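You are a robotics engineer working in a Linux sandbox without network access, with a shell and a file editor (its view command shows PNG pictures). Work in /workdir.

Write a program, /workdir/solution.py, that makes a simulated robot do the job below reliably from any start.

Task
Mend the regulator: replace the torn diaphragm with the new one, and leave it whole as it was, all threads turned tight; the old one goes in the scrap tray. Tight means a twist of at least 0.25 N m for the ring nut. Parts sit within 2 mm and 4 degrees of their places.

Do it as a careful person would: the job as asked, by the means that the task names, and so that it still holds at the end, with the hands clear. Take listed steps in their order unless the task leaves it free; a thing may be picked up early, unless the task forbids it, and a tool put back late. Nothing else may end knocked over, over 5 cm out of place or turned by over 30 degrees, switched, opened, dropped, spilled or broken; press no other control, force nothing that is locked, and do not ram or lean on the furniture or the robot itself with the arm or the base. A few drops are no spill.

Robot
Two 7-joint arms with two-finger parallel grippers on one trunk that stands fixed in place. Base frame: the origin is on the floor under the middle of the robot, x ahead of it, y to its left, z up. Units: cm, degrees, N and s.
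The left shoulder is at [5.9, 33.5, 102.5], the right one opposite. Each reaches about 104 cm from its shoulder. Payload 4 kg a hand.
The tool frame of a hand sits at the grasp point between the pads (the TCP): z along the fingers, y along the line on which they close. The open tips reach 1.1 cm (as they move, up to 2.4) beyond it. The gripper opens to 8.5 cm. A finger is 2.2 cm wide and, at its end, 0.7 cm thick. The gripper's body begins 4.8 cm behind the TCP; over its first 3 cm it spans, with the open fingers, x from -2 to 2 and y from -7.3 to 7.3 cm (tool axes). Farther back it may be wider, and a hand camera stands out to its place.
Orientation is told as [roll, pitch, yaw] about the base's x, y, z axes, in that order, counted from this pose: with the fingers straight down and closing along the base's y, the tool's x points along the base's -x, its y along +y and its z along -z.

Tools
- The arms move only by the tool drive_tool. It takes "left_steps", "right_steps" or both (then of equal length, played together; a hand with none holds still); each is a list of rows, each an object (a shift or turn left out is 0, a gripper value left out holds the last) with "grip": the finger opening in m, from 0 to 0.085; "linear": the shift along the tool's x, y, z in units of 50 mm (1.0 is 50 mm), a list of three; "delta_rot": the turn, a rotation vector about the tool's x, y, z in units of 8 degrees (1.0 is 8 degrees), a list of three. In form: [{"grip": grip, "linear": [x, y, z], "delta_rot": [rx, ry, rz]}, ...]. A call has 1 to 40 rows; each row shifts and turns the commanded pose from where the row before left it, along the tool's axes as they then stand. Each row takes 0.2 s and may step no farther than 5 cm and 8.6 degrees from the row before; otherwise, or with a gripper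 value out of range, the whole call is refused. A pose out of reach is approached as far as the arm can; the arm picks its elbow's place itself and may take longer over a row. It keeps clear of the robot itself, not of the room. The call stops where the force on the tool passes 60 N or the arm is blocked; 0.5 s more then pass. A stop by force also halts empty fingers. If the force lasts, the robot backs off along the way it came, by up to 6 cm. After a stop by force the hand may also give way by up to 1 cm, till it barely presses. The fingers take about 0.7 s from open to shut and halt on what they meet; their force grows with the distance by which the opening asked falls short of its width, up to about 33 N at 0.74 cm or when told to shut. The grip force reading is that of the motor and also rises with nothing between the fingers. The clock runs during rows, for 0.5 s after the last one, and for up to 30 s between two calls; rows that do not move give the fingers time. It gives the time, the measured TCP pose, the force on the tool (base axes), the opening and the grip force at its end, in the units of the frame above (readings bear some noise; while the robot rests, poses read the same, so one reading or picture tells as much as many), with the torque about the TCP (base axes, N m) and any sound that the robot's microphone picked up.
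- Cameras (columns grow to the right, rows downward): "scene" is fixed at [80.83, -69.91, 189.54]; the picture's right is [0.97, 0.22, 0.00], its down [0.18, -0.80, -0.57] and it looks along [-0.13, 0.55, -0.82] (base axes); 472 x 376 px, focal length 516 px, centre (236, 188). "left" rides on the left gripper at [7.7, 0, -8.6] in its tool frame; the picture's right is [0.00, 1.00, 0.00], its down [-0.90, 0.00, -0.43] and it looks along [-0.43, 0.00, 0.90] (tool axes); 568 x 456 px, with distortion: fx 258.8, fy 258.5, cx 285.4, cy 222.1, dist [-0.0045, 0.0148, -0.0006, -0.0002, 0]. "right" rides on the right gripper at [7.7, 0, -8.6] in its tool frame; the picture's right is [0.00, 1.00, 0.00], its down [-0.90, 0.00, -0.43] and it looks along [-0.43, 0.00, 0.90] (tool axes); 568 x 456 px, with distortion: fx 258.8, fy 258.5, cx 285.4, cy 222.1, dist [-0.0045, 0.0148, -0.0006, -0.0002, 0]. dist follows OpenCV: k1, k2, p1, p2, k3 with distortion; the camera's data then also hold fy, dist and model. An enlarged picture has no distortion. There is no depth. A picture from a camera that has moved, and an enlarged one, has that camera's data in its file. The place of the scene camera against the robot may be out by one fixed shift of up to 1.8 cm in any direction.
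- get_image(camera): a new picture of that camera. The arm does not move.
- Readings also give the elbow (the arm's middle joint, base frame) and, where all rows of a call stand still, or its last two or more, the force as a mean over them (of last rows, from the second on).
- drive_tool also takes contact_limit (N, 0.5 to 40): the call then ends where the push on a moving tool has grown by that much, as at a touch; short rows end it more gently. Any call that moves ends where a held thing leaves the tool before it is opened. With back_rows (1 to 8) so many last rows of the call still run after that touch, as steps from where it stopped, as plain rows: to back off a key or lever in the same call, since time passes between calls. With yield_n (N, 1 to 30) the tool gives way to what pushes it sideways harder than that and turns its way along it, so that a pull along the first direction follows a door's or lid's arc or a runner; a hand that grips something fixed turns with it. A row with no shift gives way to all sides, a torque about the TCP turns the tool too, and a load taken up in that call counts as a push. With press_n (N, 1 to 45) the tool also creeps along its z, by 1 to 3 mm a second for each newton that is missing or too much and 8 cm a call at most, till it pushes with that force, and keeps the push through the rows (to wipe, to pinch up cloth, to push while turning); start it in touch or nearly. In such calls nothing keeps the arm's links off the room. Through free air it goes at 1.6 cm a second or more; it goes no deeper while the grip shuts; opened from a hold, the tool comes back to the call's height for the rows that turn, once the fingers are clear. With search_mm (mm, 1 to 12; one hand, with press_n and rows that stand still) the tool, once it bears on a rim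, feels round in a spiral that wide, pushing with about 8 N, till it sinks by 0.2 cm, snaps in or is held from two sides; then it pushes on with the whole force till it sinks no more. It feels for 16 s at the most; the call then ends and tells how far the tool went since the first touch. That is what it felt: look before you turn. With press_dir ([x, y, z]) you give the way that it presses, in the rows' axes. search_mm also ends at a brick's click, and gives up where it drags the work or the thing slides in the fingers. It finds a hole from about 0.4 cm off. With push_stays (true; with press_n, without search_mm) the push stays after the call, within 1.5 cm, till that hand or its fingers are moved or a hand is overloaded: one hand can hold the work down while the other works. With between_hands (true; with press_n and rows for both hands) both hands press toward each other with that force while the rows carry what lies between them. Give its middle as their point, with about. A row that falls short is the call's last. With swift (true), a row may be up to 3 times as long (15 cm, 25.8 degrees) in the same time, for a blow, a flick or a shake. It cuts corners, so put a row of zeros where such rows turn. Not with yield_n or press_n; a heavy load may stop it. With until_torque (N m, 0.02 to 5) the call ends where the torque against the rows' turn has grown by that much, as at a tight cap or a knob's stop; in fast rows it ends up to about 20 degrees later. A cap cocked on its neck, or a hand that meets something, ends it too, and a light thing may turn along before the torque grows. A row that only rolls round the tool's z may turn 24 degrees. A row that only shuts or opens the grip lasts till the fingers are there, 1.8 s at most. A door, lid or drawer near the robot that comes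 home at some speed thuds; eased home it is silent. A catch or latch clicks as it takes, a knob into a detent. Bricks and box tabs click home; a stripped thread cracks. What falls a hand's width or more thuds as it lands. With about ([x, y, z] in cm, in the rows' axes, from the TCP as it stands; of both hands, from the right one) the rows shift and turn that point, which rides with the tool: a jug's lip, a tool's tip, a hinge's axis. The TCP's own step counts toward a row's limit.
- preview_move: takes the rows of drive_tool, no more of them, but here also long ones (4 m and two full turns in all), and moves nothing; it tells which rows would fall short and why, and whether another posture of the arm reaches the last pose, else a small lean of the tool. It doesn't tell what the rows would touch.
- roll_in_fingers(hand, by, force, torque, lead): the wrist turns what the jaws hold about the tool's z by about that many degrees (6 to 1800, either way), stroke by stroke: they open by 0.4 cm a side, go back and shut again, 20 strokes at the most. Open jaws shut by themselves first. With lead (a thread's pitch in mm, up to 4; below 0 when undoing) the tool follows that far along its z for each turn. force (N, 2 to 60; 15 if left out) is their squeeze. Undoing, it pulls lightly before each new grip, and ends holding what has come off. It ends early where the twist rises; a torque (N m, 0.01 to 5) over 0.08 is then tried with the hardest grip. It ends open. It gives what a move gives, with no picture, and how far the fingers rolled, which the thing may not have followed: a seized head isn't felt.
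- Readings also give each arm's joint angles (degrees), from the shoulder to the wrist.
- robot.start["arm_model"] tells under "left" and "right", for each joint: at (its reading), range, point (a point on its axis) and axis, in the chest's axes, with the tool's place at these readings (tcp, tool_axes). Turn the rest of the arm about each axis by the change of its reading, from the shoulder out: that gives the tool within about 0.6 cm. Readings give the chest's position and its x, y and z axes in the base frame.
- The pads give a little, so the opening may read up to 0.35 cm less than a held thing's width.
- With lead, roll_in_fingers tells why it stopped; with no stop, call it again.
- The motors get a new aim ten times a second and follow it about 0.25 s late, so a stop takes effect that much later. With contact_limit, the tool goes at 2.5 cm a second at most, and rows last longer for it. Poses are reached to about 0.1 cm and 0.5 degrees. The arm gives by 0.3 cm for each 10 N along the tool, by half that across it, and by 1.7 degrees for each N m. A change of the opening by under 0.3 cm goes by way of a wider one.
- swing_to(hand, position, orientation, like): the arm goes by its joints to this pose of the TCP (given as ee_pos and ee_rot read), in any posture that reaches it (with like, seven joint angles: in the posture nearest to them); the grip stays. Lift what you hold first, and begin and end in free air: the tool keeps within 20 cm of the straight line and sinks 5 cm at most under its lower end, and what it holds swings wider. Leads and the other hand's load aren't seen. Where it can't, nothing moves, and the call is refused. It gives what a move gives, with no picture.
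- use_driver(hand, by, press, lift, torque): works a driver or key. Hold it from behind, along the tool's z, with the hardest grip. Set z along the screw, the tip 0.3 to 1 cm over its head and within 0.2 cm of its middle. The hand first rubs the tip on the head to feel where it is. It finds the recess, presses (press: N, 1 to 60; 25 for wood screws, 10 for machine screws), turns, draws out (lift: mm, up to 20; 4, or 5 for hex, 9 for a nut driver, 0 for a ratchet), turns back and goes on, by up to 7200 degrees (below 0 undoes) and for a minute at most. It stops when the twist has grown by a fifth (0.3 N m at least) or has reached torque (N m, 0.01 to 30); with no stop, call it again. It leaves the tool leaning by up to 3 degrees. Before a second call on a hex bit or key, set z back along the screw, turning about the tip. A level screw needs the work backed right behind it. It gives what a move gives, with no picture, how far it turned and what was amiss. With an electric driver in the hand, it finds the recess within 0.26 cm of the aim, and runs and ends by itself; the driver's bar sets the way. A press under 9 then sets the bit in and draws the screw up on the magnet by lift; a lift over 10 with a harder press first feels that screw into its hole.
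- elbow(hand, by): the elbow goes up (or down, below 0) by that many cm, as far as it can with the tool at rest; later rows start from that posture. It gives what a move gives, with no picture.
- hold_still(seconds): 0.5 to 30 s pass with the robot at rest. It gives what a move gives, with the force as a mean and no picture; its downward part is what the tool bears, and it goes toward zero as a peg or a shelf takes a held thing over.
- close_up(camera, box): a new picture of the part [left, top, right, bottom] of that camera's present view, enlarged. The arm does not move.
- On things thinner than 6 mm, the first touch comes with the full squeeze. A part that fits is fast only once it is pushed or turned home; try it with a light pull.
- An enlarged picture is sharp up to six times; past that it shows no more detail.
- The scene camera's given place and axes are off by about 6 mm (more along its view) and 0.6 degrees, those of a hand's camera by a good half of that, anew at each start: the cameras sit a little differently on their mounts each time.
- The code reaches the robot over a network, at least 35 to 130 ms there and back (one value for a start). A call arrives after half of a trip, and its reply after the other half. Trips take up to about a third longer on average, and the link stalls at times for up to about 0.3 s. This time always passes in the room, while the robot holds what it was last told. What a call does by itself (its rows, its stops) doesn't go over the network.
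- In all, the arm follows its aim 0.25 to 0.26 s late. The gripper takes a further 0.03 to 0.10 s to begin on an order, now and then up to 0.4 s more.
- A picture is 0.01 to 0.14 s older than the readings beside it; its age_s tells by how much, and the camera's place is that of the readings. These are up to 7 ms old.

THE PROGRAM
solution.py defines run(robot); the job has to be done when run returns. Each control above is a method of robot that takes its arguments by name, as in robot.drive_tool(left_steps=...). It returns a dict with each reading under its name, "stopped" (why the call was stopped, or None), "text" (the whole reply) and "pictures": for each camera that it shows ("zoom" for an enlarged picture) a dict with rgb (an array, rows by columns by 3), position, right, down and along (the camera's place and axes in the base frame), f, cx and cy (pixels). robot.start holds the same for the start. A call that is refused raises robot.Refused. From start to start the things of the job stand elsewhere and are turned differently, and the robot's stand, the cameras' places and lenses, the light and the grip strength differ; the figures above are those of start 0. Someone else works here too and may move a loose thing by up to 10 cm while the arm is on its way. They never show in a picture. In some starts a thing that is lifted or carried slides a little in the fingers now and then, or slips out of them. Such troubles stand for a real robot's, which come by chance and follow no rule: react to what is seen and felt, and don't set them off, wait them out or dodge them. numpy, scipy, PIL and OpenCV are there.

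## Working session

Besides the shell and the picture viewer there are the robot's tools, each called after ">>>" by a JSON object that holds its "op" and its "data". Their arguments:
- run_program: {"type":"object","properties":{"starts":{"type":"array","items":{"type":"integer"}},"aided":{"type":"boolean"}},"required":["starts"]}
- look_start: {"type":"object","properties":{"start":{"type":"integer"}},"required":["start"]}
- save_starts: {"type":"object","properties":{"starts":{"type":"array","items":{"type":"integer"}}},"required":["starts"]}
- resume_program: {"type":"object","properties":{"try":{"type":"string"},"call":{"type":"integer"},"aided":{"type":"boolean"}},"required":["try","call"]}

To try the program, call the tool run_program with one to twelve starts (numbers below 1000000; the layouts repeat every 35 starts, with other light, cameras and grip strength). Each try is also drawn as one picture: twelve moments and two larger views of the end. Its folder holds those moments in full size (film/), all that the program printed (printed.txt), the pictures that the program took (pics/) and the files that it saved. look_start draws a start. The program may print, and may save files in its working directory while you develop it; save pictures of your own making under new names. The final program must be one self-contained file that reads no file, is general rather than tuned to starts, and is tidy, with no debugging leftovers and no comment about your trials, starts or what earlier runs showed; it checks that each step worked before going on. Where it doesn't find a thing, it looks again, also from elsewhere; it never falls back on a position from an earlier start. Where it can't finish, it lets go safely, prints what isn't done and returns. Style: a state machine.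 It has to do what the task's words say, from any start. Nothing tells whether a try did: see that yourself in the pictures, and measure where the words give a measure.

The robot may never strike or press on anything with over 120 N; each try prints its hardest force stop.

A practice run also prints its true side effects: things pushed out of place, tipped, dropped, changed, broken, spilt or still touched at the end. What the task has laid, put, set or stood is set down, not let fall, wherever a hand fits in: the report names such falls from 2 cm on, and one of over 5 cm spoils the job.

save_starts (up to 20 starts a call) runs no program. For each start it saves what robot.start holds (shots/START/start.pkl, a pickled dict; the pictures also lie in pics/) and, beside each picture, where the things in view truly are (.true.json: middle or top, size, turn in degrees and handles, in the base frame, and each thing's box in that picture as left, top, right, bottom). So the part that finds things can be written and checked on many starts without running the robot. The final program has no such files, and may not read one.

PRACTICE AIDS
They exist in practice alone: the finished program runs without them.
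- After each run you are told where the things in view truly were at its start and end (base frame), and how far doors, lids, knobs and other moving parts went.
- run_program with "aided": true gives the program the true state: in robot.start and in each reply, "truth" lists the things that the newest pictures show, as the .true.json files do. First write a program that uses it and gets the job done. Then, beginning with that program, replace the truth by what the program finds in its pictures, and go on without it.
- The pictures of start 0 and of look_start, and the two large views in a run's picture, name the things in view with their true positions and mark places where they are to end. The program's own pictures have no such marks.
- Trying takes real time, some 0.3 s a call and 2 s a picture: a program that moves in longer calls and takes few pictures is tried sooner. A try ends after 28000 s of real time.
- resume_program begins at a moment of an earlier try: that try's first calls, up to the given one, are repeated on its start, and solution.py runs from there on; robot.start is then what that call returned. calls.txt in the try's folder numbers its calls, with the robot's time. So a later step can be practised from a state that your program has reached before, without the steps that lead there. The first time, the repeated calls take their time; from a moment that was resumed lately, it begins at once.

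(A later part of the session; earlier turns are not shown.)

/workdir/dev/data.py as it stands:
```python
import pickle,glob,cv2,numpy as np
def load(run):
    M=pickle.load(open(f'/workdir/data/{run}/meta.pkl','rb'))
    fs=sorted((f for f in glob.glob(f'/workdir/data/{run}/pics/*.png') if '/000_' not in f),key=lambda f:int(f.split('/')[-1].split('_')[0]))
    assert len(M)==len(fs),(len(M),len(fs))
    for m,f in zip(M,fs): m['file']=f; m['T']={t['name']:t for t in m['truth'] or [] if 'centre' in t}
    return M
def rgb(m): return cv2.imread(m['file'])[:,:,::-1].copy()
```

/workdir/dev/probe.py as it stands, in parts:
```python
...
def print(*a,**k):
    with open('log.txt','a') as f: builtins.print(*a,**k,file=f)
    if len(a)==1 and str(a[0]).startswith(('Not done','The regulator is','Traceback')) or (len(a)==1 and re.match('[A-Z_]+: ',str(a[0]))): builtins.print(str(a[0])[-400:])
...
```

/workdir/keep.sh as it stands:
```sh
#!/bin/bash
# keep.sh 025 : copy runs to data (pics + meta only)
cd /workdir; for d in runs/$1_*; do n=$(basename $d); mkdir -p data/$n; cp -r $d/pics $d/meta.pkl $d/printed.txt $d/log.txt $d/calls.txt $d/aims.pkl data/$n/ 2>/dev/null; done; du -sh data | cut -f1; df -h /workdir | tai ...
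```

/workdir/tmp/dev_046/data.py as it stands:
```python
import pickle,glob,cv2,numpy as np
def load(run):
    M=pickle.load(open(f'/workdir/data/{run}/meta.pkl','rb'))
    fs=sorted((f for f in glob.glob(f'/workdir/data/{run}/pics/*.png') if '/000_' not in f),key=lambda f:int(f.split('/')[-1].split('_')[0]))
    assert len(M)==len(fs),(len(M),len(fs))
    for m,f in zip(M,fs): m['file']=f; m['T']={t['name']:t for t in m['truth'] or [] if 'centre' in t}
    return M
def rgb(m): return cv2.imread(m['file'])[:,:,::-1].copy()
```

>>> {"op": "run_program", "data": {"starts": [1005,2041,3077,4113,5149,6185,7221,8257,9293,10329,11365,12401]}}

```text
start 1005: the program ran to its end; ended at 448 s after 262 calls; force stops 0; side effects: none; picture: runs/052_start1005/film.png
truly, at the start (base frame, cm): diaphragm middle [43.9, 28.2, 75.1], turned -1.0 degrees; bonnet middle [52.0, 44.0, 82.3], turned 0.0 degrees; ring nut middle [52.0, 44.0, 80.2], turned 0.0 degrees; scrap tray top [78.5, 45.1, 74.4], turned -109.0 degrees; regulator leaflet middle [71.0, 69.9, 87.3], turned -2.0 degrees
truly, at the end (base frame, cm): bonnet middle [52.0, 44.0, 82.3], turned 1.0 degrees; ring nut middle [52.0, 44.0, 80.2], turned 173.0 degrees; torn diaphragm middle [78.6, 44.9, 75.5], turned 0.0 degrees; scrap tray top [78.5, 45.1, 74.4], turned -109.0 degrees
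truly, parts that move: brown kit box inner wall turns from 90 (shut) to 0 (open) degrees: 0 at the start, 0 to 0 on the way, 0 at the end
The regulator is mended.

start 2041: the program ran to its end; ended at 968 s after 531 calls; force stops 0; side effects: none; picture: runs/052_start2041/film.png
truly, at the start (base frame, cm): diaphragm middle [57.6, -10.3, 75.1], turned 19.0 degrees; bonnet middle [60.8, 1.4, 82.3], turned -45.0 degrees; ring nut middle [60.8, 1.4, 80.2], turned -45.0 degrees; scrap tray top [76.1, -17.0, 74.4], turned -84.0 degrees; scrap tray middle [76.1, -17.0, 75.2], turned -84.0 degrees
truly, at the end (base frame, cm): bonnet middle [60.8, 1.5, 82.3], turned -45.0 degrees; ring nut middle [60.8, 1.4, 80.2], turned 165.0 degrees; torn diaphragm middle [76.0, -17.0, 75.5], turned -45.0 degrees; scrap tray top [76.1, -17.0, 74.4], turned -84.0 degrees
truly, parts that move: brown kit box inner wall turns from 90 (shut) to 0 (open) degrees: 0 at the start, 0 to 0 on the way, 0 at the end; brown kit box wall top turns from 90 (shut) to 0 (open) degrees: -0 at the start, -0 to -0 on the way, -0 at the end; brown kit box front wall turns from 90 (shut) to 0 (open) degrees: -0 at the start, -0 to -0 on the way, -0 at the end; brown kit box right front ear turns from 90 (shut) to 0 (open) degrees: -0 at the start, -0 to -0 on the way, -0 at the end; brown kit box left front ear turns from 90 (shut) to 0 (open) degrees: -0 at the start, -0 to -0 on the way, -0 at the end
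FIT: the ring nut is not in the fingers
LAY_ASIDE: the ring nut is not in the fingers
LAY_ASIDE: the ring nut is not in the fingers
LAY_ASIDE: something is in the way of the ring nut
The regulator is mended.

start 3077: the program ran to its end; ended at 1050 s after 573 calls; force stops 0; side effects: none; picture: runs/052_start3077/film.png
truly, at the start (base frame, cm): diaphragm middle [76.4, -18.2, 75.1], turned 120.0 degrees; bonnet middle [64.3, 5.0, 82.3], turned -45.0 degrees; ring nut middle [64.3, 5.0, 80.2], turned -45.0 degrees; scrap tray top [77.8, -4.2, 74.4], turned -28.0 degrees
truly, at the end (base frame, cm): bonnet middle [64.4, 5.0, 82.3], turned 135.0 degrees; ring nut middle [64.3, 5.0, 80.2], turned 100.0 degrees; torn diaphragm middle [77.7, -4.1, 75.5], turned -45.0 degrees; scrap tray top [77.8, -4.2, 74.4], turned -28.0 degrees
truly, parts that move: brown kit box inner wall turns from 90 (shut) to 0 (open) degrees: 0 at the start, 0 to 0 on the way, 0 at the end; brown kit box wall top turns from 90 (shut) to 0 (open) degrees: -0 at the start, -0 to -0 on the way, -0 at the end; brown kit box right front ear turns from 90 (shut) to 0 (open) degrees: -0 at the start, -0 to -0 on the way, -0 at the end; brown kit box front wall turns from 90 (shut) to 0 (open) degrees: -0 at the start, -0 to -0 on the way, -0 at the end; brown kit box left front ear turns from 90 (shut) to 0 (open) degrees: -0 at the start, -0 to -0 on the way, -0 at the end; brown kit box right side turns from 90 (shut) to 0 (open) degrees: 0 at the start, 0 to 0 on the way, 0 at the end
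LAY_ASIDE: the bonnet is not in the fingers
LAY_ASIDE: the spring is not in the fingers
SEARCH: the spring is nowhere to be seen
The regulator is mended.

start 4113: the program ran to its end; ended at 572 s after 319 calls; force stops 0; side effects: none; picture: runs/052_start4113/film.png
truly, at the start (base frame, cm): diaphragm middle [61.8, -5.6, 75.1], turned -25.0 degrees; bonnet middle [64.3, 5.0, 82.3], turned -45.0 degrees; ring nut middle [64.3, 5.0, 80.2], turned -45.0 degrees; scrap tray top [74.2, -20.6, 74.4], turned -56.0 degrees; scrap tray middle [74.2, -20.6, 75.2], turned -56.0 degrees
truly, at the end (base frame, cm): bonnet middle [64.4, 5.0, 82.3], turned -45.0 degrees; ring nut middle [64.3, 5.0, 80.2], turned -38.0 degrees; torn diaphragm middle [74.3, -20.7, 75.5], turned -45.0 degrees; scrap tray top [74.2, -20.6, 74.4], turned -56.0 degrees
truly, parts that move: brown kit box inner wall turns from 90 (shut) to 0 (open) degrees: 0 at the start, 0 to 0 on the way, 0 at the end; brown kit box wall top turns from 90 (shut) to 0 (open) degrees: -0 at the start, -0 to -0 on the way, -0 at the end; brown kit box right front ear turns from 90 (shut) to 0 (open) degrees: -0 at the start, -0 to -0 on the way, -0 at the end; brown kit box front wall turns from 90 (shut) to 0 (open) degrees: -0 at the start, -0 to -0 on the way, -0 at the end
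The regulator is mended.

start 5149: the program ran to its end; ended at 523 s after 299 calls; force stops 0; side effects: none; picture: runs/052_start5149/film.png
truly, at the start (base frame, cm): diaphragm middle [66.2, -6.8, 75.1], turned 107.0 degrees; bonnet middle [64.3, 5.0, 82.3], turned -45.0 degrees; ring nut middle [64.3, 5.0, 80.2], turned -45.0 degrees; scrap tray top [74.7, -15.2, 74.4], turned -42.0 degrees
truly, at the end (base frame, cm): bonnet middle [64.4, 5.0, 82.3], turned -45.0 degrees; ring nut middle [64.3, 5.0, 80.2], turned -38.0 degrees; torn diaphragm middle [74.8, -15.3, 75.5], turned -45.0 degrees; scrap tray top [74.7, -15.2, 74.4], turned -42.0 degrees
truly, parts that move: brown kit box inner wall turns from 90 (shut) to 0 (open) degrees: 0 at the start, 0 to 0 on the way, 0 at the end; brown kit box wall top turns from 90 (shut) to 0 (open) degrees: -0 at the start, -0 to -0 on the way, -0 at the end
The regulator is mended.

start 6185: the program ran to its end; ended at 458 s after 267 calls; force stops 0; side effects: none; picture: runs/052_start6185/film.png
truly, at the start (base frame, cm): diaphragm middle [43.9, 28.2, 75.1], turned -1.0 degrees; bonnet middle [52.0, 44.0, 82.3], turned 0.0 degrees; ring nut middle [52.0, 44.0, 80.2], turned 0.0 degrees; scrap tray top [78.5, 45.1, 74.4], turned -109.0 degrees
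truly, at the end (base frame, cm): bonnet middle [52.0, 44.0, 82.3], turned 0.0 degrees; ring nut middle [52.0, 44.0, 80.2], turned 7.0 degrees; torn diaphragm middle [78.5, 45.1, 75.5], turned 0.0 degrees; scrap tray top [78.5, 45.1, 74.4], turned -109.0 degrees
truly, parts that move: brown kit box inner wall turns from 90 (shut) to 0 (open) degrees: 0 at the start, 0 to 0 on the way, 0 at the end
The regulator is mended.

start 7221: the program ran to its end; ended at 630 s after 341 calls; force stops 0; side effects: none; picture: runs/052_start7221/film.png
truly, at the start (base frame, cm): diaphragm middle [57.6, -10.3, 75.1], turned 19.0 degrees; bonnet middle [60.8, 1.4, 82.3], turned -45.0 degrees; ring nut middle [60.8, 1.4, 80.2], turned -45.0 degrees; scrap tray top [76.1, -17.0, 74.4], turned -84.0 degrees; scrap tray middle [76.1, -17.0, 75.2], turned -84.0 degrees
truly, at the end (base frame, cm): bonnet middle [60.8, 1.5, 82.3], turned -45.0 degrees; ring nut middle [60.8, 1.4, 80.2], turned -21.0 degrees; torn diaphragm middle [76.0, -16.8, 75.5], turned -44.0 degrees; scrap tray top [76.1, -17.0, 74.4], turned -84.0 degrees
truly, parts that move: brown kit box inner wall turns from 90 (shut) to 0 (open) degrees: 0 at the start, 0 to 0 on the way, 0 at the end; brown kit box front wall turns from 90 (shut) to 0 (open) degrees: -0 at the start, -0 to -0 on the way, -0 at the end; brown kit box right front ear turns from 90 (shut) to 0 (open) degrees: -0 at the start, -0 to -0 on the way, -0 at the end
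LAY_ASIDE: the bonnet is not in the fingers
The regulator is mended.

start 8257: the program ran to its end; ended at 522 s after 290 calls; force stops 0; side effects: none; picture: runs/052_start8257/film.png
truly, at the start (base frame, cm): diaphragm middle [76.4, -18.2, 75.1], turned 120.0 degrees; bonnet middle [64.3, 5.0, 82.3], turned -45.0 degrees; ring nut middle [64.3, 5.0, 80.2], turned -45.0 degrees; scrap tray top [77.8, -4.2, 74.4], turned -28.0 degrees; scrap tray middle [77.8, -4.2, 75.2], turned -28.0 degrees
truly, at the end (base frame, cm): bonnet middle [64.4, 5.0, 82.3], turned -46.0 degrees; ring nut middle [64.3, 5.0, 80.2], turned 112.0 degrees; torn diaphragm middle [77.8, -4.2, 75.5], turned -45.0 degrees; scrap tray top [77.8, -4.2, 74.4], turned -28.0 degrees
truly, parts that move: brown kit box inner wall turns from 90 (shut) to 0 (open) degrees: 0 at the start, 0 to 0 on the way, 0 at the end; brown kit box right front ear turns from 90 (shut) to 0 (open) degrees: -0 at the start, -0 to -0 on the way, -0 at the end; brown kit box wall top turns from 90 (shut) to 0 (open) degrees: -0 at the start, -0 to -0 on the way, -0 at the end; brown kit box front wall turns from 90 (shut) to 0 (open) degrees: -0 at the start, -0 to -0 on the way, -0 at the end
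The regulator is mended.

start 9293: the program ran to its end; ended at 551 s after 316 calls; force stops 0; side effects: none; picture: runs/052_start9293/film.png
truly, at the start (base frame, cm): diaphragm middle [61.8, -5.6, 75.1], turned -25.0 degrees; bonnet middle [64.3, 5.0, 82.3], turned -45.0 degrees; ring nut middle [64.3, 5.0, 80.2], turned -45.0 degrees; scrap tray top [74.2, -20.6, 74.4], turned -56.0 degrees; scrap tray middle [74.2, -20.6, 75.2], turned -56.0 degrees
truly, at the end (base frame, cm): bonnet middle [64.4, 4.9, 82.3], turned 134.0 degrees; ring nut middle [64.3, 5.0, 80.2], turned -24.0 degrees; torn diaphragm middle [74.2, -20.6, 75.5], turned -45.0 degrees; scrap tray top [74.2, -20.6, 74.4], turned -56.0 degrees
truly, parts that move: brown kit box inner wall turns from 90 (shut) to 0 (open) degrees: 0 at the start, 0 to 0 on the way, 0 at the end; brown kit box right front ear turns from 90 (shut) to 0 (open) degrees: -0 at the start, -0 to -0 on the way, -0 at the end
The regulator is mended.

start 10329: the program ran to its end; ended at 520 s after 300 calls; force stops 0; side effects: none; picture: runs/052_start10329/film.png
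truly, at the start (base frame, cm): diaphragm middle [66.2, -6.8, 75.1], turned 107.0 degrees; bonnet middle [64.3, 4.9, 82.3], turned -45.0 degrees; ring nut middle [64.3, 4.9, 80.2], turned -45.0 degrees; scrap tray top [74.7, -15.3, 74.4], turned -42.0 degrees
truly, at the end (base frame, cm): bonnet middle [64.3, 5.0, 82.3], turned 135.0 degrees; ring nut middle [64.3, 4.9, 80.2], turned -41.0 degrees; torn diaphragm middle [74.7, -15.4, 75.5], turned -45.0 degrees; scrap tray top [74.7, -15.2, 74.4], turned -42.0 degrees
truly, parts that move: brown kit box inner wall turns from 90 (shut) to 0 (open) degrees: 0 at the start, 0 to 0 on the way, 0 at the end
The regulator is mended.

start 11365: the program ran to its end; ended at 437 s after 263 calls; force stops 0; side effects: none; picture: runs/052_start11365/film.png
truly, at the start (base frame, cm): diaphragm middle [43.9, 28.2, 75.1], turned -1.0 degrees; bonnet middle [52.0, 44.0, 82.3], turned 0.0 degrees; ring nut middle [52.0, 44.0, 80.2], turned 0.0 degrees; scrap tray top [78.5, 45.1, 74.4], turned -109.0 degrees; regulator leaflet middle [71.0, 69.9, 87.3], turned -2.0 degrees
truly, at the end (base frame, cm): bonnet middle [52.0, 44.0, 82.3], turned -1.0 degrees; ring nut middle [52.0, 44.0, 80.2], turned 174.0 degrees; torn diaphragm middle [78.4, 45.1, 75.5], turned 0.0 degrees; scrap tray top [78.5, 45.1, 74.4], turned -109.0 degrees
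truly, parts that move: brown kit box right front ear turns from 90 (shut) to 0 (open) degrees: -0 at the start, -0 to -0 on the way, -0 at the end
The regulator is mended.

start 12401: the program ran to its end; ended at 513 s after 290 calls; force stops 0; side effects: none; picture: runs/052_start12401/film.png
truly, at the start (base frame, cm): diaphragm middle [57.6, -10.3, 75.1], turned 19.0 degrees; bonnet middle [60.8, 1.4, 82.3], turned -45.0 degrees; ring nut middle [60.8, 1.4, 80.2], turned -45.0 degrees; scrap tray top [76.1, -17.0, 74.4], turned -84.0 degrees
truly, at the end (base frame, cm): bonnet middle [60.8, 1.4, 82.3], turned -45.0 degrees; ring nut middle [60.8, 1.4, 80.2], turned -21.0 degrees; torn diaphragm middle [76.0, -16.9, 75.5], turned -45.0 degrees; scrap tray top [76.1, -17.0, 74.4], turned -84.0 degrees
truly, parts that move: brown kit box inner wall turns from 90 (shut) to 0 (open) degrees: 0 at the start, 0 to 0 on the way, 0 at the end; brown kit box wall top turns from 90 (shut) to 0 (open) degrees: -0 at the start, -0 to -0 on the way, -0 at the end; brown kit box front wall turns from 90 (shut) to 0 (open) degrees: -0 at the start, -0 to -0 on the way, -0 at the end; brown kit box right front ear turns from 90 (shut) to 0 (open) degrees: -0 at the start, -0 to -0 on the way, -0 at the end; brown kit box left front ear turns from 90 (shut) to 0 (open) degrees: -0 at the start, -0 to -0 on the way, -0 at the end
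The regulator is mended.
```

```bash
cd /workdir; ./keep.sh 052 >/dev/null; cat > tmp/t41.py <<'E'
import sys,glob,cv2,numpy as np
d,a,b=sys.argv[1],int(sys.argv[2]),int(sys.argv[3]); t=[]; N=8
root='runs' if glob.glob(f'/workdir/runs/{d}/pics/*.png') else 'data'
for f in sorted(glob.glob(f'/workdir/{root}/{d}/pics/*.png')):
    n=int(f.split('/')[-1].split('_')[0])
    if a<=n<=b:
        im=cv2.resize(cv2.imread(f),(190,152),interpolation=cv2.INTER_AREA); cv2.putText(im,f.split('/')[-1][:-4],(2,12),0,.45,(0,0,255),1); t.append(im)
while len(t)%N: t.append(np.zeros_like(t[0]))
cv2.imwrite('/workdir/tmp/'+(sys.argv[4] if len(sys.argv)>4 else 'a')+'.png',np.vstack([np.hstack(t[i:i+N]) for i in range(0,len(t),N)]))
E
python3 tmp/t41.py 052_start3077 140 620 a; python3 tmp/t41.py 052_start2041 260 640 b
```

```text
(no output)
```

View /workdir/tmp/a.png

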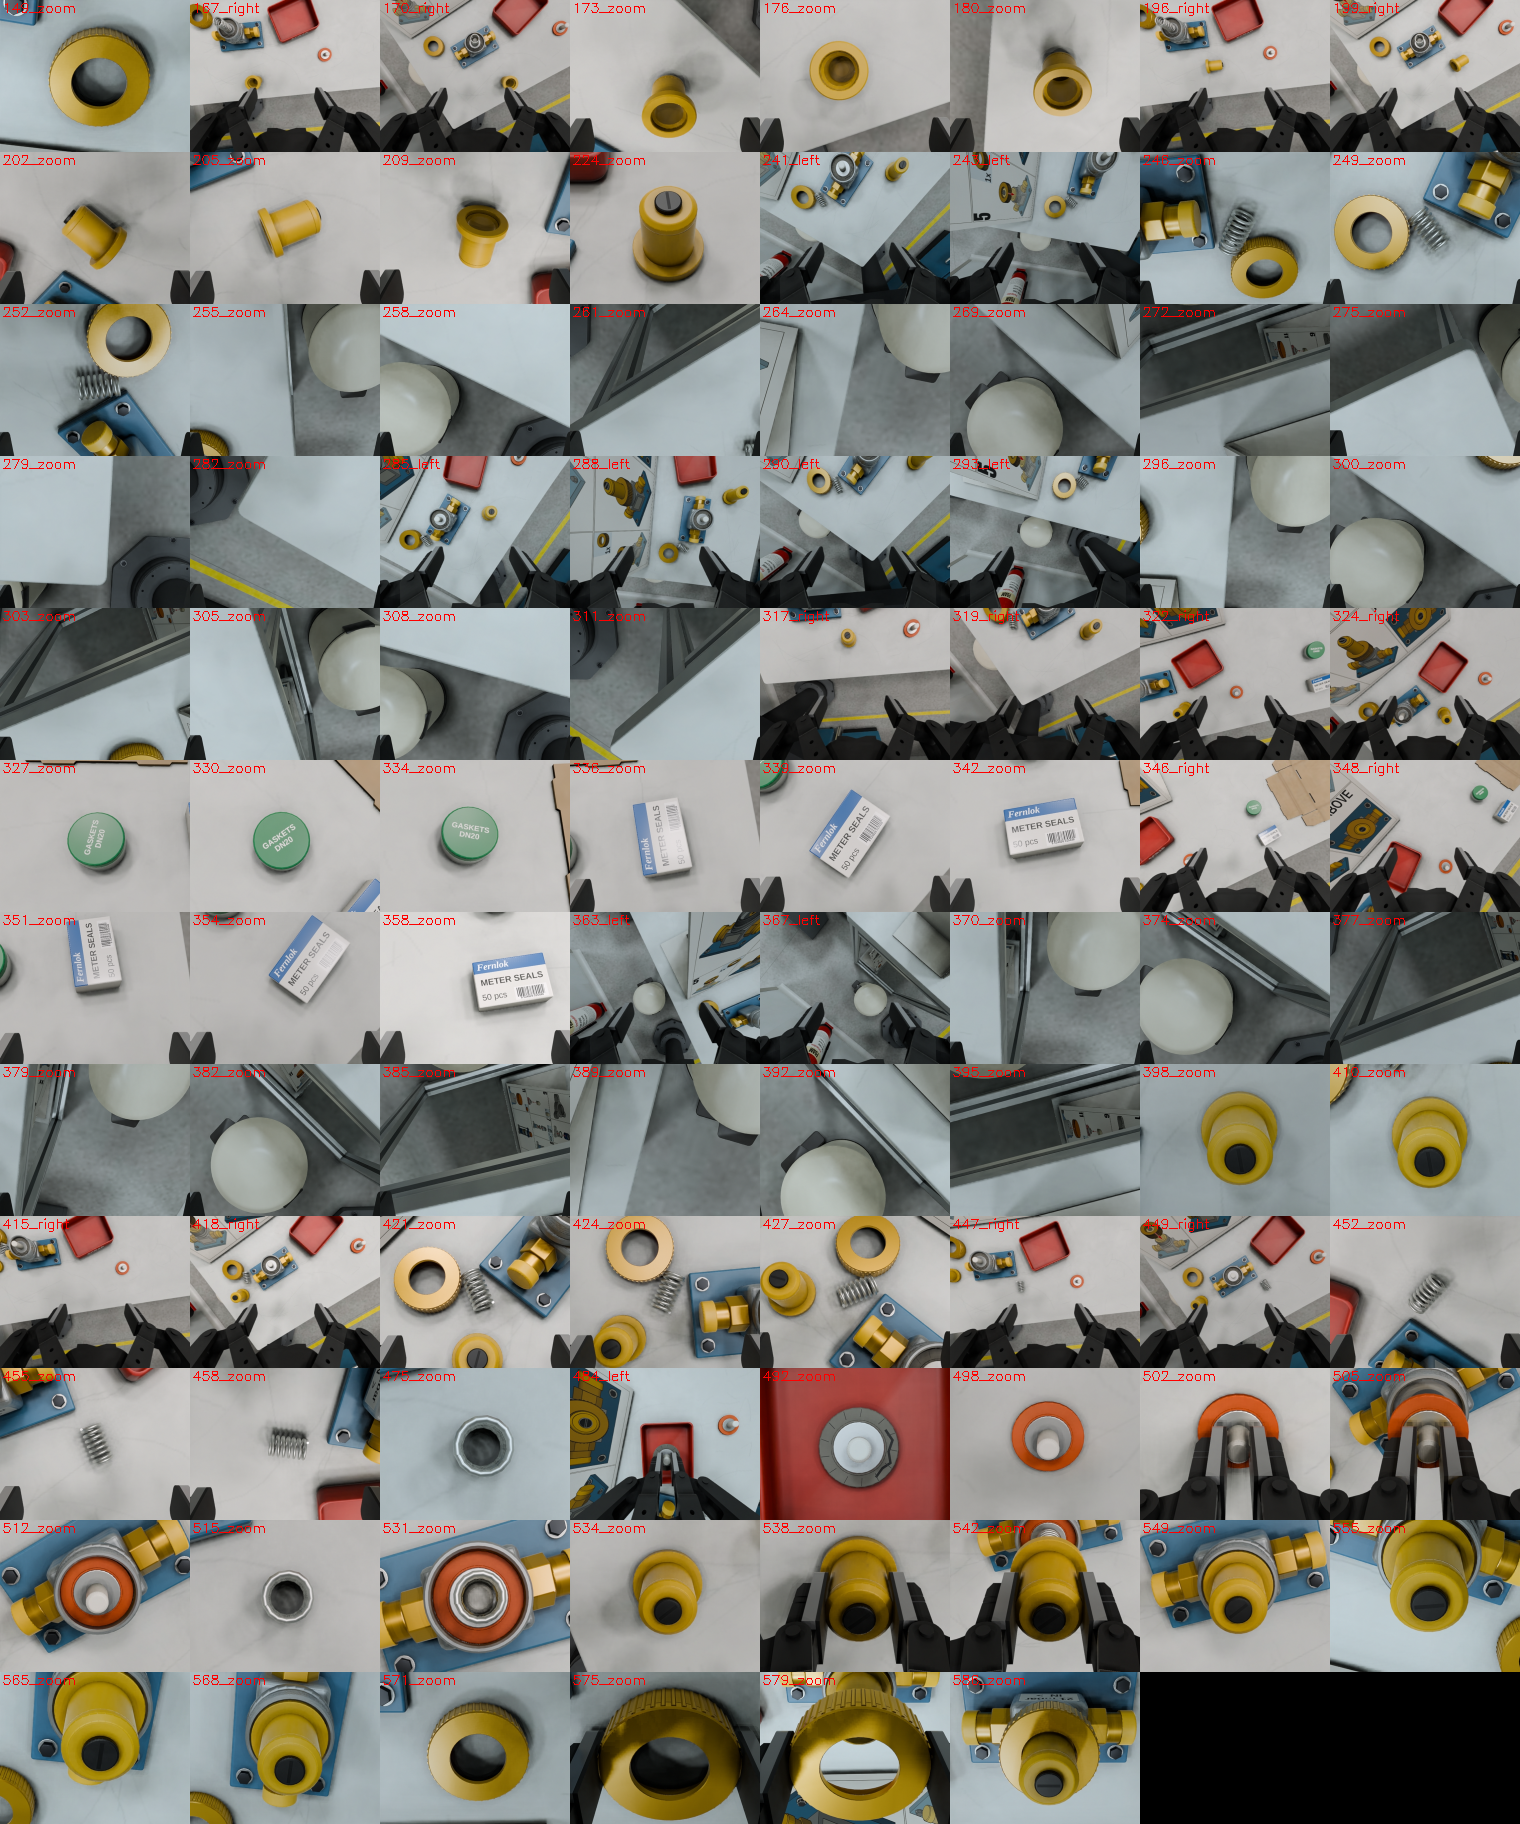

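View /workdir/tmp/b.png

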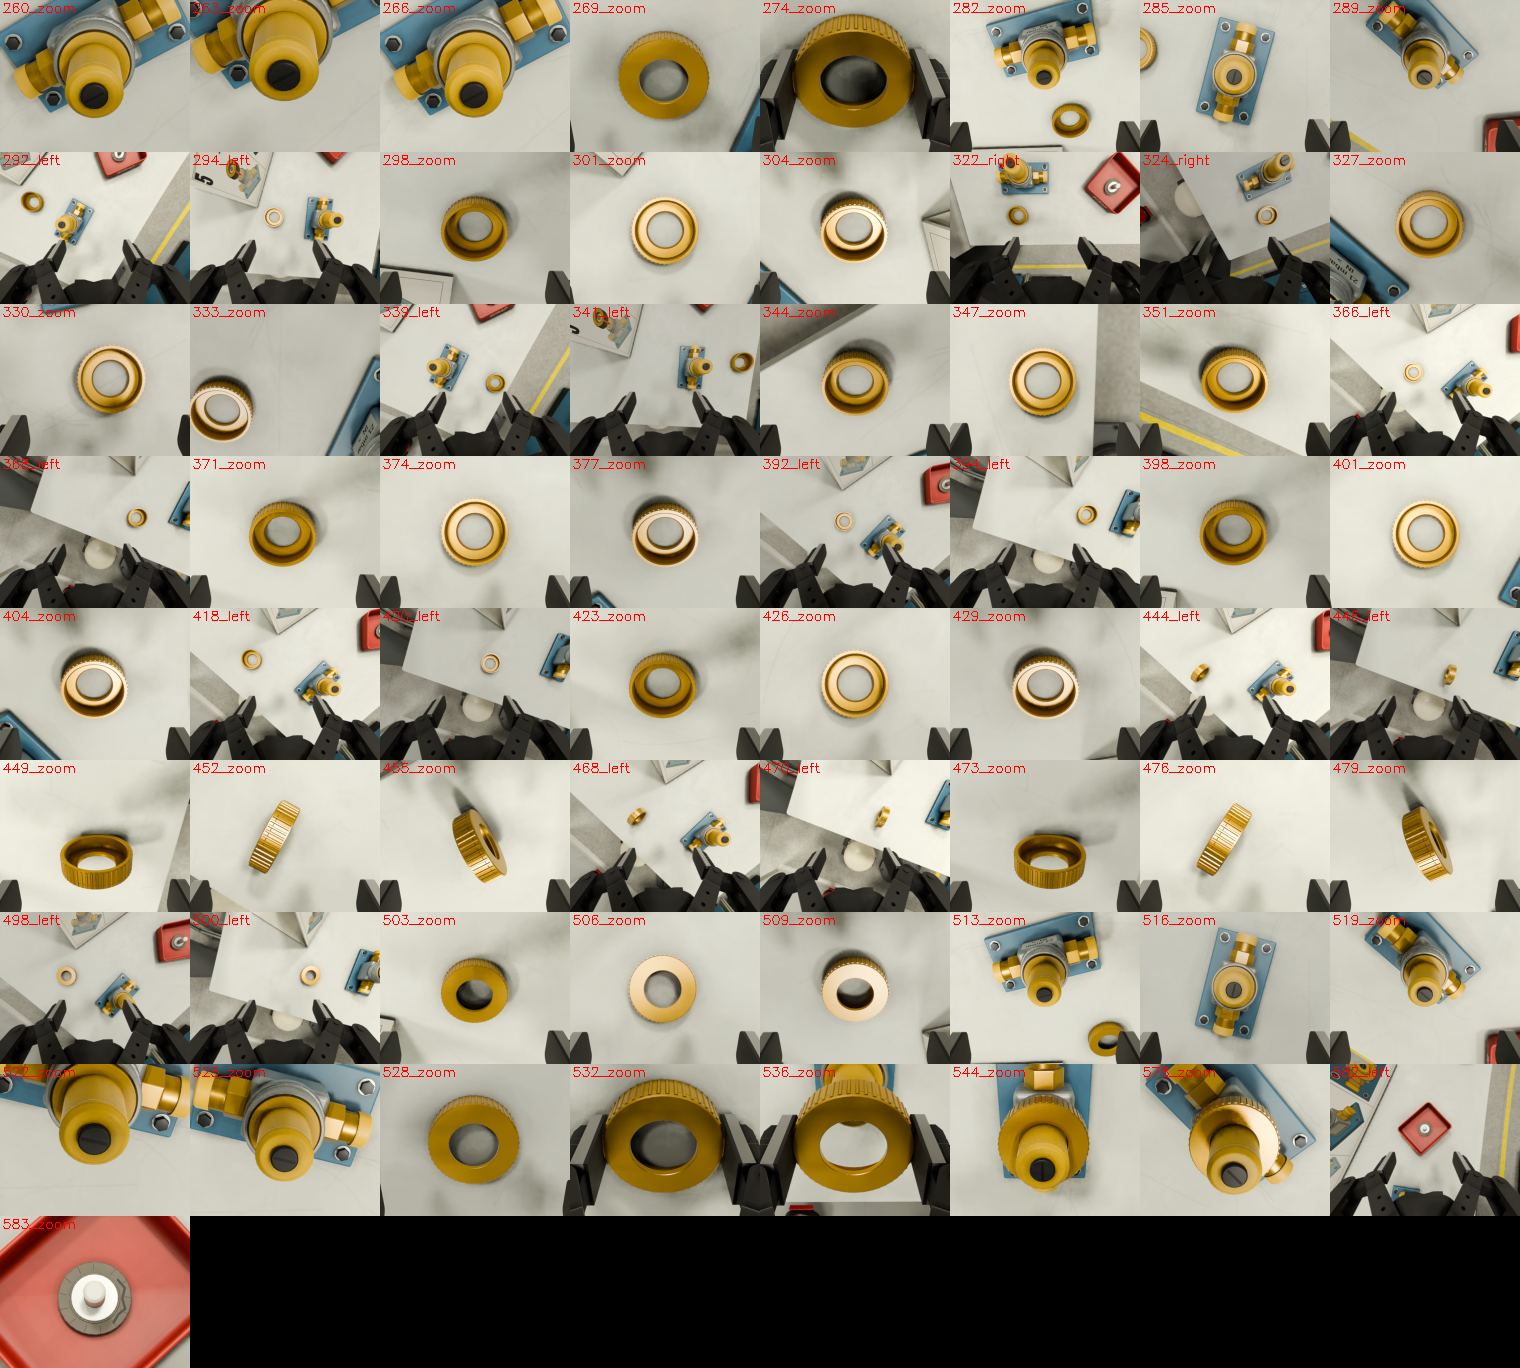

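```bash
cd /workdir; ./build.sh dev/probe.py; cat dev/off.py dev/tumble.py tmp/mkplan.py tmp/t13.py; cat data/052_start3077/pics/246_zoom.json
```

```text
2333 solution.py
# offline planner harness
MORE=['find','bench','stray','hand','job']; exec(open('/workdir/dev/tv.py').read())
import time
class Fake:
    Refused=RuntimeError
    def __init__(s,n): s.start=pickle.load(open(f'/workdir/shots/{n}/start.pkl','rb'))
def job_of(run):
    M=load(run); V,b=survey_views(M); b.map=TableMap(V,b.foot)
    J=Job(Fake(int(run.split('start')[1]))); J.bench=b
    for h in J.hands: h.bench=b
    J.hand=J.nearest_hand(b.foot); return J
def spots_for(J,part):
    main=J.nearest_hand(J.bench.foot)
    return J.bench.free_spots(part, lambda points: main.spare_reach(points + UP * 14.0, tool_axes(0.0)) > 0)
def vjob(J,part):
    "plan + virtual execution"
    spots=spots_for(J,part); hand,g=J.plan(part,spots,part.release_tilts); hold=g.hold
    J.hand=hand; hand.hold=hold; hand.aim,hand.aim_axes=g.point,g.axes; J.bench.lift_out(part)
    goal,axes=J.drop(spots,part.release_tilts); hand.hold=None
    p=hold.pose.carried_to(hold.tool_point(goal,axes),axes)
    return hand,g,goal,axes,p
def plot(J,extra=()):
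    b=J.bench; tm=b.map; im=np.dstack([(tm.to_edge>0)*120,np.clip(tm.bare_radius*15,0,140),(tm.bare_radius>0)*90]).astype(np.uint8)
    im[b.board.distance(tm.points)<0]//=2; im=cv2.resize(im[::-1,::-1],None,fx=3,fy=3,interpolation=0)
    px=lambda p:tuple(np.rint((271-(p-b.foot)[:2]*6)[::-1]).astype(int))
    for p,c in zip(b.parts,[(0,100,255),(255,255,255),(255,255,0),(0,255,255),(0,0,0)]):
        if p.pose: cv2.circle(im,px(p.pose.base),int(6*p.shape.radius),c,2)
    e=b.exposure()
    for t in range(0,360,5): cv2.circle(im,px(b.foot+towards(t)*40*e[t]),1,(0,0,255),-1)
    return im


# ---- development only: tumbles parts on purpose, to practise the recovery
_next3=Job.next_step
TODO=[]; KEEP={}
def sabotage(self,part,kind,x):
    b=self.bench; spots=self.spots(part); print('  SABOTAGE',part.name,kind,x)
    tilts=[x,-x] if kind in('tilt','over') else [0]
    keep=part.topples,part.grips; part.topples=180
    if kind=='wall':
        pts=b.map.points.reshape(-1,3); d=(b.board if x[0]=='board' else b.tray).distance(pts+UP*1.5)
        spots=sorted(pts[(abs(d-x[1])<.1)&b.map.holds(pts)&(np.linalg.norm(pts-b.foot,axis=1)>9)],key=lambda p:span(p-b.foot))[:30]
        part.grips=tuple(part.grips[i] for i in x[2]); tilts=[part.lying_tilts[0],-part.lying_tilts[0]]
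    try:
        if not self.hand.hold: self.fetch(part,spots,tilts)
        goal,axes=self.placing(spots,tilts+([np.sign(x)*60] if kind=='tilt' else []))
    finally: part.topples,part.grips=keep
    h=self.hand
    if kind in('wall','over'):
        h.set_down(goal,axes); part.pose=None; return
    if kind=='tilt': goal=goal+UP*(1.0 if part is not b.nut else 0.3)
    if kind=='fall': goal=goal+UP*x
    if kind=='off': goal=flat(b.foot)+UP*(b.top()+.8)+x*unit(flat(goal-b.foot)); axes=h.aim_axes
    h.travel(h.hold.tool_point(goal,axes),axes); h.set_grip(h.hold.width+1.5); h.force(8); h.check_hold()
def next_step3(self):
    s=_next3(self); b=self.bench
    if b.map is None:
        TODO[:]=PLANS[min(PLANS,key=lambda k:np.linalg.norm(np.subtract(STARTS[k],self.link.now['left_ee_pos'])))]
        return s
    part=s[1] or (b.old if s[0] is State.SCRAP else None)
    if s[0] is State.SEARCH:
        for p in list(KEEP):
            if KEEP[p][1]: p.grips=KEEP.pop(p)[0]
        t=_true(part)
        if t and t['centre'][2]<60: return State.DONE,None
    if s[0] in(State.LAY_ASIDE,State.SCRAP) and not self.hand.hold and part in KEEP: KEEP[part][1]=True
    if TODO and TODO[0][1] in('wall','over','grips') and s[0] is State.LAY_ASIDE and not self.hand.hold and part.name==TODO[0][0] and part.pose.tilt>45:
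        name,kind,x=TODO.pop(0)
        if kind=='grips':
            KEEP[part]=[part.grips,True]; part.grips=tuple(part.grips[i] for i in x); print('  SABOTAGE grips',x); return s
        try: sabotage(self,part,kind,x)
        except Trouble as e: print('  (sabotage) '+str(e))
        return self.next_step()
    calm=all(p.pose and (p in b.stack or b.stands_free(p) or p is b.old and b.over_tray(p.middle)) or (self.hand.hold and self.hand.hold.part is p and abs(self.hand.hold.lean_for(0))<30) for p in b.parts) and not b.in_doubt*len(b.stack)
    if s[0] in(State.UNSCREW,State.LAY_ASIDE,State.SCRAP,State.FIT) and calm:
        for p in list(KEEP): p.grips=KEEP.pop(p)[0]
        while TODO and TODO[0][1] in('wall','over','grips'): print('  (skipped)',TODO.pop(0))
        if not TODO and STOP: return State.DONE,None
        if TODO:
            name,kind,x=TODO[0]; p=[q for q in b.parts if q.name==name][0]
            if kind=='off': ok=p is part
            else: ok=not self.hand.hold and (p not in b.stack or p is part)
            if ok:
                TODO.pop(0)
                try: sabotage(self,p,kind,x)
                except Trouble as e: print('  (sabotage) '+str(e))
                return self.next_step()
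    return s
Job.next_step=next_step3
MOST_VISITS=20
_take=Hand.take
def take(self,g):
    print('    take',self.side,g.part.name,'w %.1f lean0 %.0f tool lean %.0f'%(g.width,g.hold.lean_for(0),angle(g.axes[:,2],-UP))); _take(self,g); print('    gap %.2f'%self.gap)
Hand.take=take
import pickle,sys
def mk(plans,stop=True):
    st={k:pickle.load(open(f'/workdir/shots/{k}/start.pkl','rb'))['left_ee_pos'] for k in plans}
    open('/workdir/tmp/plan.py','w').write(f'\nPLANS={plans!r}\nSTARTS={ {k:[float(x) for x in v] for k,v in st.items()}!r}\nSTOP={stop}\n')
exec(open('/workdir/dev/off.py').read()); ims=[]; import os
NM={'new diaphragm':'diaphragm'}
def cases(runs=None):
    for r in runs or sorted(os.listdir('/workdir/data')):
        if int(r[:3])<25: continue
        M=load(r)
        for i,m in enumerate(M):
            if 'locate' in m:
                name,point=m['locate']; b=bench_of(m); part=[p for p in b.parts if p.name==name][0]
                T={}
                for k in M[i-2:i+1]: T.update(k['T'])
                yield r,i+1,b,part,point,[view(k,m['mount']) for k in M[i-2:i+1]],T.get(NM.get(name,name))
if __name__=='__main__':
  show=os.environ.get('SHOW','').split()
  for r,i,b,part,point,V,t in cases(sys.argv[1:]):
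    if os.environ.get('PART') and os.environ['PART'] not in part.name: continue
    t0=time.time(); p=locate(b,part,V,point)
    c=p and np.mean([np.vstack(Body(part.shape,p).hulls()).min(0),np.vstack(Body(part.shape,p).hulls()).max(0)],0)
    print(r,i,part.name,None if p is None else '%s tilt %.0f'%(c,p.tilt),'| true',t and (t['centre'],t['tilt']),'%.1fs'%(time.time()-t0),[tuple(map(float,d)) for d in globals().get('DBG',[])]); globals().get('DBG',[]).clear()
    if f'{r[:3]}_{r.split("start")[1]}:{i}' in show or show==['all']: ims+=[cv2.resize(draw(v,[(part.shape,p)] if p else [],text=f'{r} {i}'),None,fx=.72,fy=.72,interpolation=cv2.INTER_AREA) for v in V]
  if ims: sheet(ims,3)
{"position": [52.91, 6.86, 91.5], "right": [-0.6321, 0.7749, 0.0023], "down": [0.6685, 0.5438, 0.5072], "along": [0.3918, 0.3221, -0.8618], "f": 669.2, "cx": 286.1, "cy": 256.4, "age_s": 0.026}
```

>>> {"op": "run_program", "data": {"starts": [2041,3077], "aided": true}}

```text
start 2041: the program ran to its end; ended at 529 s after 302 calls; force stops 0; side effects: none; picture: runs/053_start2041/film.png
truly, at the start (base frame, cm): diaphragm middle [57.6, -10.3, 75.1], turned 19.0 degrees; bonnet middle [60.8, 1.4, 82.3], turned -45.0 degrees; ring nut middle [60.8, 1.4, 80.2], turned -45.0 degrees; scrap tray top [76.1, -17.0, 74.4], turned -84.0 degrees; scrap tray middle [76.1, -17.0, 75.2], turned -84.0 degrees
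truly, at the end (base frame, cm): bonnet middle [60.8, 1.5, 82.3], turned -44.0 degrees; ring nut middle [60.8, 1.4, 80.2], turned -21.0 degrees; torn diaphragm middle [76.0, -16.9, 75.5], turned -45.0 degrees; scrap tray top [76.1, -17.0, 74.4], turned -84.0 degrees
truly, parts that move: brown kit box inner wall turns from 90 (shut) to 0 (open) degrees: 0 at the start, 0 to 0 on the way, 0 at the end; brown kit box wall top turns from 90 (shut) to 0 (open) degrees: -0 at the start, -0 to -0 on the way, -0 at the end; brown kit box front wall turns from 90 (shut) to 0 (open) degrees: -0 at the start, -0 to -0 on the way, -0 at the end; brown kit box right front ear turns from 90 (shut) to 0 (open) degrees: -0 at the start, -0 to -0 on the way, -0 at the end; brown kit box left front ear turns from 90 (shut) to 0 (open) degrees: -0 at the start, -0 to -0 on the way, -0 at the end
FIT: the spring is not where it was
The regulator is mended.

start 3077: the program ran to its end; ended at 584 s after 330 calls; force stops 0; side effects: none; picture: runs/053_start3077/film.png
truly, at the start (base frame, cm): diaphragm middle [76.4, -18.2, 75.1], turned 120.0 degrees; bonnet middle [64.3, 5.0, 82.3], turned -45.0 degrees; ring nut middle [64.3, 5.0, 80.2], turned -45.0 degrees; scrap tray top [77.8, -4.2, 74.4], turned -28.0 degrees
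truly, at the end (base frame, cm): bonnet middle [64.4, 5.0, 82.3], turned -44.0 degrees; ring nut middle [64.3, 5.0, 80.2], turned 112.0 degrees; torn diaphragm middle [77.8, -4.2, 75.5], turned -45.0 degrees; scrap tray top [77.8, -4.2, 74.4], turned -28.0 degrees
truly, parts that move: brown kit box inner wall turns from 90 (shut) to 0 (open) degrees: 0 at the start, 0 to 0 on the way, 0 at the end; brown kit box wall top turns from 90 (shut) to 0 (open) degrees: -0 at the start, -0 to -0 on the way, -0 at the end; brown kit box right front ear turns from 90 (shut) to 0 (open) degrees: -0 at the start, -0 to -0 on the way, -0 at the end; brown kit box front wall turns from 90 (shut) to 0 (open) degrees: -0 at the start, -0 to -0 on the way, -0 at the end
FIT: the spring is not in the fingers
The regulator is mended.
```

```bash
cd /workdir && cp tmp/final_a.py solution.py; ./keep.sh 053 > /dev/null; grep -v "fit#" runs/053_start2041/log.txt | cut -c1-170 | sed -n '/FIT ring nut/,$p' | head -90; echo; grep -v "fit#" runs/053_start3077/log.txt | cut -c1-170 | sed -n '/LAY_ASIDE bonnet/,/SCRAP/p' | head -60
```

```text
405 FIT ring nut
    drop left [60.81  1.43 80.03] slant 0 lean 0 twist -0
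    lower 0.10
432 TIGHTEN 
    roll -280 -> -280 [ 0.11 -0.08 -0.06] 35.9
    roll -280 -> -280 [ 0.04 -0.04  0.03] 35.4
    roll -280 -> -280 [-0.23 -0.1   0.03] 35.8
    roll -280 -> -251 [-0.24 -0.17 -0.24] 35.4
    roll -15 -> -15 [-0.3  -0.16  0.33] 34.6
    roll -280 -> -2 [-0.05  0.22 -0.38] 35.7
    roll -15 -> -15 [-0.01 -0.07  0.79] 35.0
516 CHECK 
522 DONE 
The regulator is mended.
cpu 22

214 LAY_ASIDE bonnet
    drop left [61.37 -5.06 74.1 ] slant -0 lean 0 twist 4
    lower -0.04
235 LAY_ASIDE spring
    drop left [70.37  9.94 74.1 ] slant 0 lean 0 twist -100
    lower 0.02
258 SCRAP 
```

```bash
cd /workdir && cat dev/tv.py; python3 - <<'E'
import json
for n in ('241_left','246_zoom','249_zoom','252_zoom','421_zoom'):
    print(open(f'/workdir/data/052_start3077/pics/{n}.json').read())
E
```

```text
import sys; sys.path.insert(0,'/workdir'); sys.path.insert(0,'/workdir/dev')
from data import *; from mont import mont
for _f in ['motion','camera','edges','shapes']+globals().get('MORE',[]): exec(compile(open(f'/workdir/dev/{_f}.py').read(),_f,'exec'))
np.set_printoptions(precision=2,suppress=True,linewidth=200)
def hand(m):
    if m['cam']=='scene': return None
    n=m['now']; s=m['cam']
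    return np.array(n[s+'_ee_pos']),Rotation.from_euler('xyz',n[s+'_ee_rot'],degrees=True).as_matrix()@np.diag([-1.,1,-1]),n[s+'_finger_gap']
CAMAX=np.column_stack([[0,1,0],[-.9032,0,-.4293],[-.4293,0,.9032]])
def view(m,mount=np.zeros(6)):
    pic=dict(m['pic'],rgb=rgb(m)); h=hand(m)
    if h is not None:
        A=h[1]@CAMAX; pic.update(position=h[0]+h[1]@[7.68,0,-8.6],right=A[:,0],down=A[:,1],along=A[:,2])
    return View(pic,mount,h)
def draw(v,items,others=(),crop=None,text=''):
    im=v.rgb[:,:,::-1].copy()
    cs,_=cv2.findContours(v.hidden.astype(np.uint8),cv2.RETR_LIST,cv2.CHAIN_APPROX_NONE); cv2.drawContours(im,cs,-1,(255,0,255),1)
    for sh,p in items:
        t=Tracer(v,sh,p,others)
        if len(t.pixels)==0: continue
        o,w=t.match(.07)
        for q,a,b in zip(t.pixels,o,w): cv2.circle(im,tuple(np.rint(q*8).astype(int)),9,(0,255,0) if b>0 and abs(a)<.035 else (255,0,0),-1,cv2.LINE_AA,3)
    if crop:
        c=np.rint(v.project(items[0][1].at(items[0][0].height/2))).astype(int); c=np.clip(c,crop,v.size-crop); im=im[c[1]-crop:c[1]+crop,c[0]-crop:c[0]+crop].copy()
    cv2.putText(im,text,(3,14),0,.45,(0,0,255),1)
    return im
RUNS=['018_start0','022_start1','022_start3','022_start5','022_start12','022_start14','022_start17','023_start2','023_start15']
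def calib(M,show=None,use=None):
    V=[view(m) for m in M if m['tag']=='calibz']; t=[m['T']['bonnet'] for m in M if 'bonnet' in m['T']][0]; top=np.array([*t['centre'][:2],79.4])
    if use: V=[V[i] for i in use]
    mo=np.zeros(6); p,q=fit_shape(V,WHOLE_TOP,Pose(top+[.2,-.2,.2]),.3*np.eye(3),mount=mo)
    if show is not None: show+=[draw(v,[(WHOLE_TOP,p)]) for v in V][:7]
    return mo,p.base+UP*5.2,q
def exact(c):
    if c[1]>40: return np.array([round(c[0]),44.,0])
    v=round((c[0]+c[1])/2**.5); return np.array([v+42,v-42,0])/2**.5
def truepose(t): return Pose(np.array([*t['centre'][:2],t['foot_top_z'][0]],float))
def mounts():
    f='/workdir/tmp/mounts.pkl'
    try: return pickle.load(open(f,'rb'))
    except Exception: pass
    D={r:calib(load(r))[:2] for r in RUNS}; pickle.dump(D,open(f,'wb')); return D
XY=np.eye(3)[:2]
SH={'ring nut':NUT,'bonnet':BONNET,'spring':SPRING,'diaphragm':DISC,'torn diaphragm':TORN}
def items(kinds,names):
    D=mounts(); out=[]
    for r in RUNS:
        M=load(r); cam=[m['cam'] for m in M if m['tag']=='calibz'][0]
        for m in M:
            for n in names:
                if m['cam']==cam and 'zoom' in m['file'] and any(m['tag'].startswith(k+' '+n) for k in kinds) and n in m['T']: out.append((r,m,n,D[r][0]))
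    return out
def sheet(ims,cols,out='/workdir/tmp/a.png'):
    h=max(i.shape[0] for i in ims); w=max(i.shape[1] for i in ims)
    S=np.zeros((h*-(-len(ims)//cols),w*cols,3),np.uint8)
    for k,i in enumerate(ims): S[k//cols*h:k//cols*h+i.shape[0],k%cols*w:k%cols*w+i.shape[1]]=i
    cv2.imwrite(out,S)
def bench_of(m):
    b=Bench(); d=m['bench']; b.foot,b.yaw=d['foot'],d['yaw']; b.tray=d['tray'] and Box(*d['tray']); b.board=d['board'] and Box(*d['board'])
    for p in b.parts: p.pose=d['poses'][p.name] and Pose(*d['poses'][p.name])
    b.stack=[p for n in d['stack'] for p in b.parts if p.name==n]
    return b
def survey_views(M):
    k=[i for i,m in enumerate(M) if not m['tag'].startswith('SURVEY')][0]
    return [view(m,M[k]['mount']) for m in M[:k] if m['cam']!='scene' and 'zoom' not in m['file']],bench_of(M[k])
{"position": [58.03, 3.53, 99.87], "right": [-0.1725, -0.985, 0.0036], "down": [-0.949, 0.1672, 0.2675], "along": [-0.264, 0.0427, -0.9636], "f": 258.8, "cx": 285.4, "cy": 222.1, "fy": 258.5, "dist": [-0.0045, 0.0148, -0.0006, -0.0002, 0], "model": "radial", "age_s": 0.02}
{"position": [52.91, 6.86, 91.5], "right": [-0.6321, 0.7749, 0.0023], "down": [0.6685, 0.5438, 0.5072], "along": [0.3918, 0.3221, -0.8618], "f": 669.2, "cx": 286.1, "cy": 256.4, "age_s": 0.026}
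{"position": [61.16, 12.27, 93.69], "right": [-0.3494, -0.937, 0.002], "down": [-0.9326, 0.3479, 0.0957], "along": [-0.0904, 0.0316, -0.9954], "f": 668.8, "cx": 286.1, "cy": 251.1, "age_s": 0.031}
{"position": [58.38, 21.64, 91.37], "right": [0.9861, 0.1659, -0.0043], "down": [0.145, -0.8486, 0.5088], "along": [0.0808, -0.5024, -0.8609], "f": 665.4, "cx": 282.2, "cy": 254.9, "age_s": 0.035}
{"position": [54.54, 12.99, 92.75], "right": [-0.0801, -0.9968, 0.0003], "down": [-0.9659, 0.0776, -0.2471], "along": [0.2463, -0.0201, -0.969], "f": 661.3, "cx": 291.2, "cy": 250.9, "age_s": 0.052}
```

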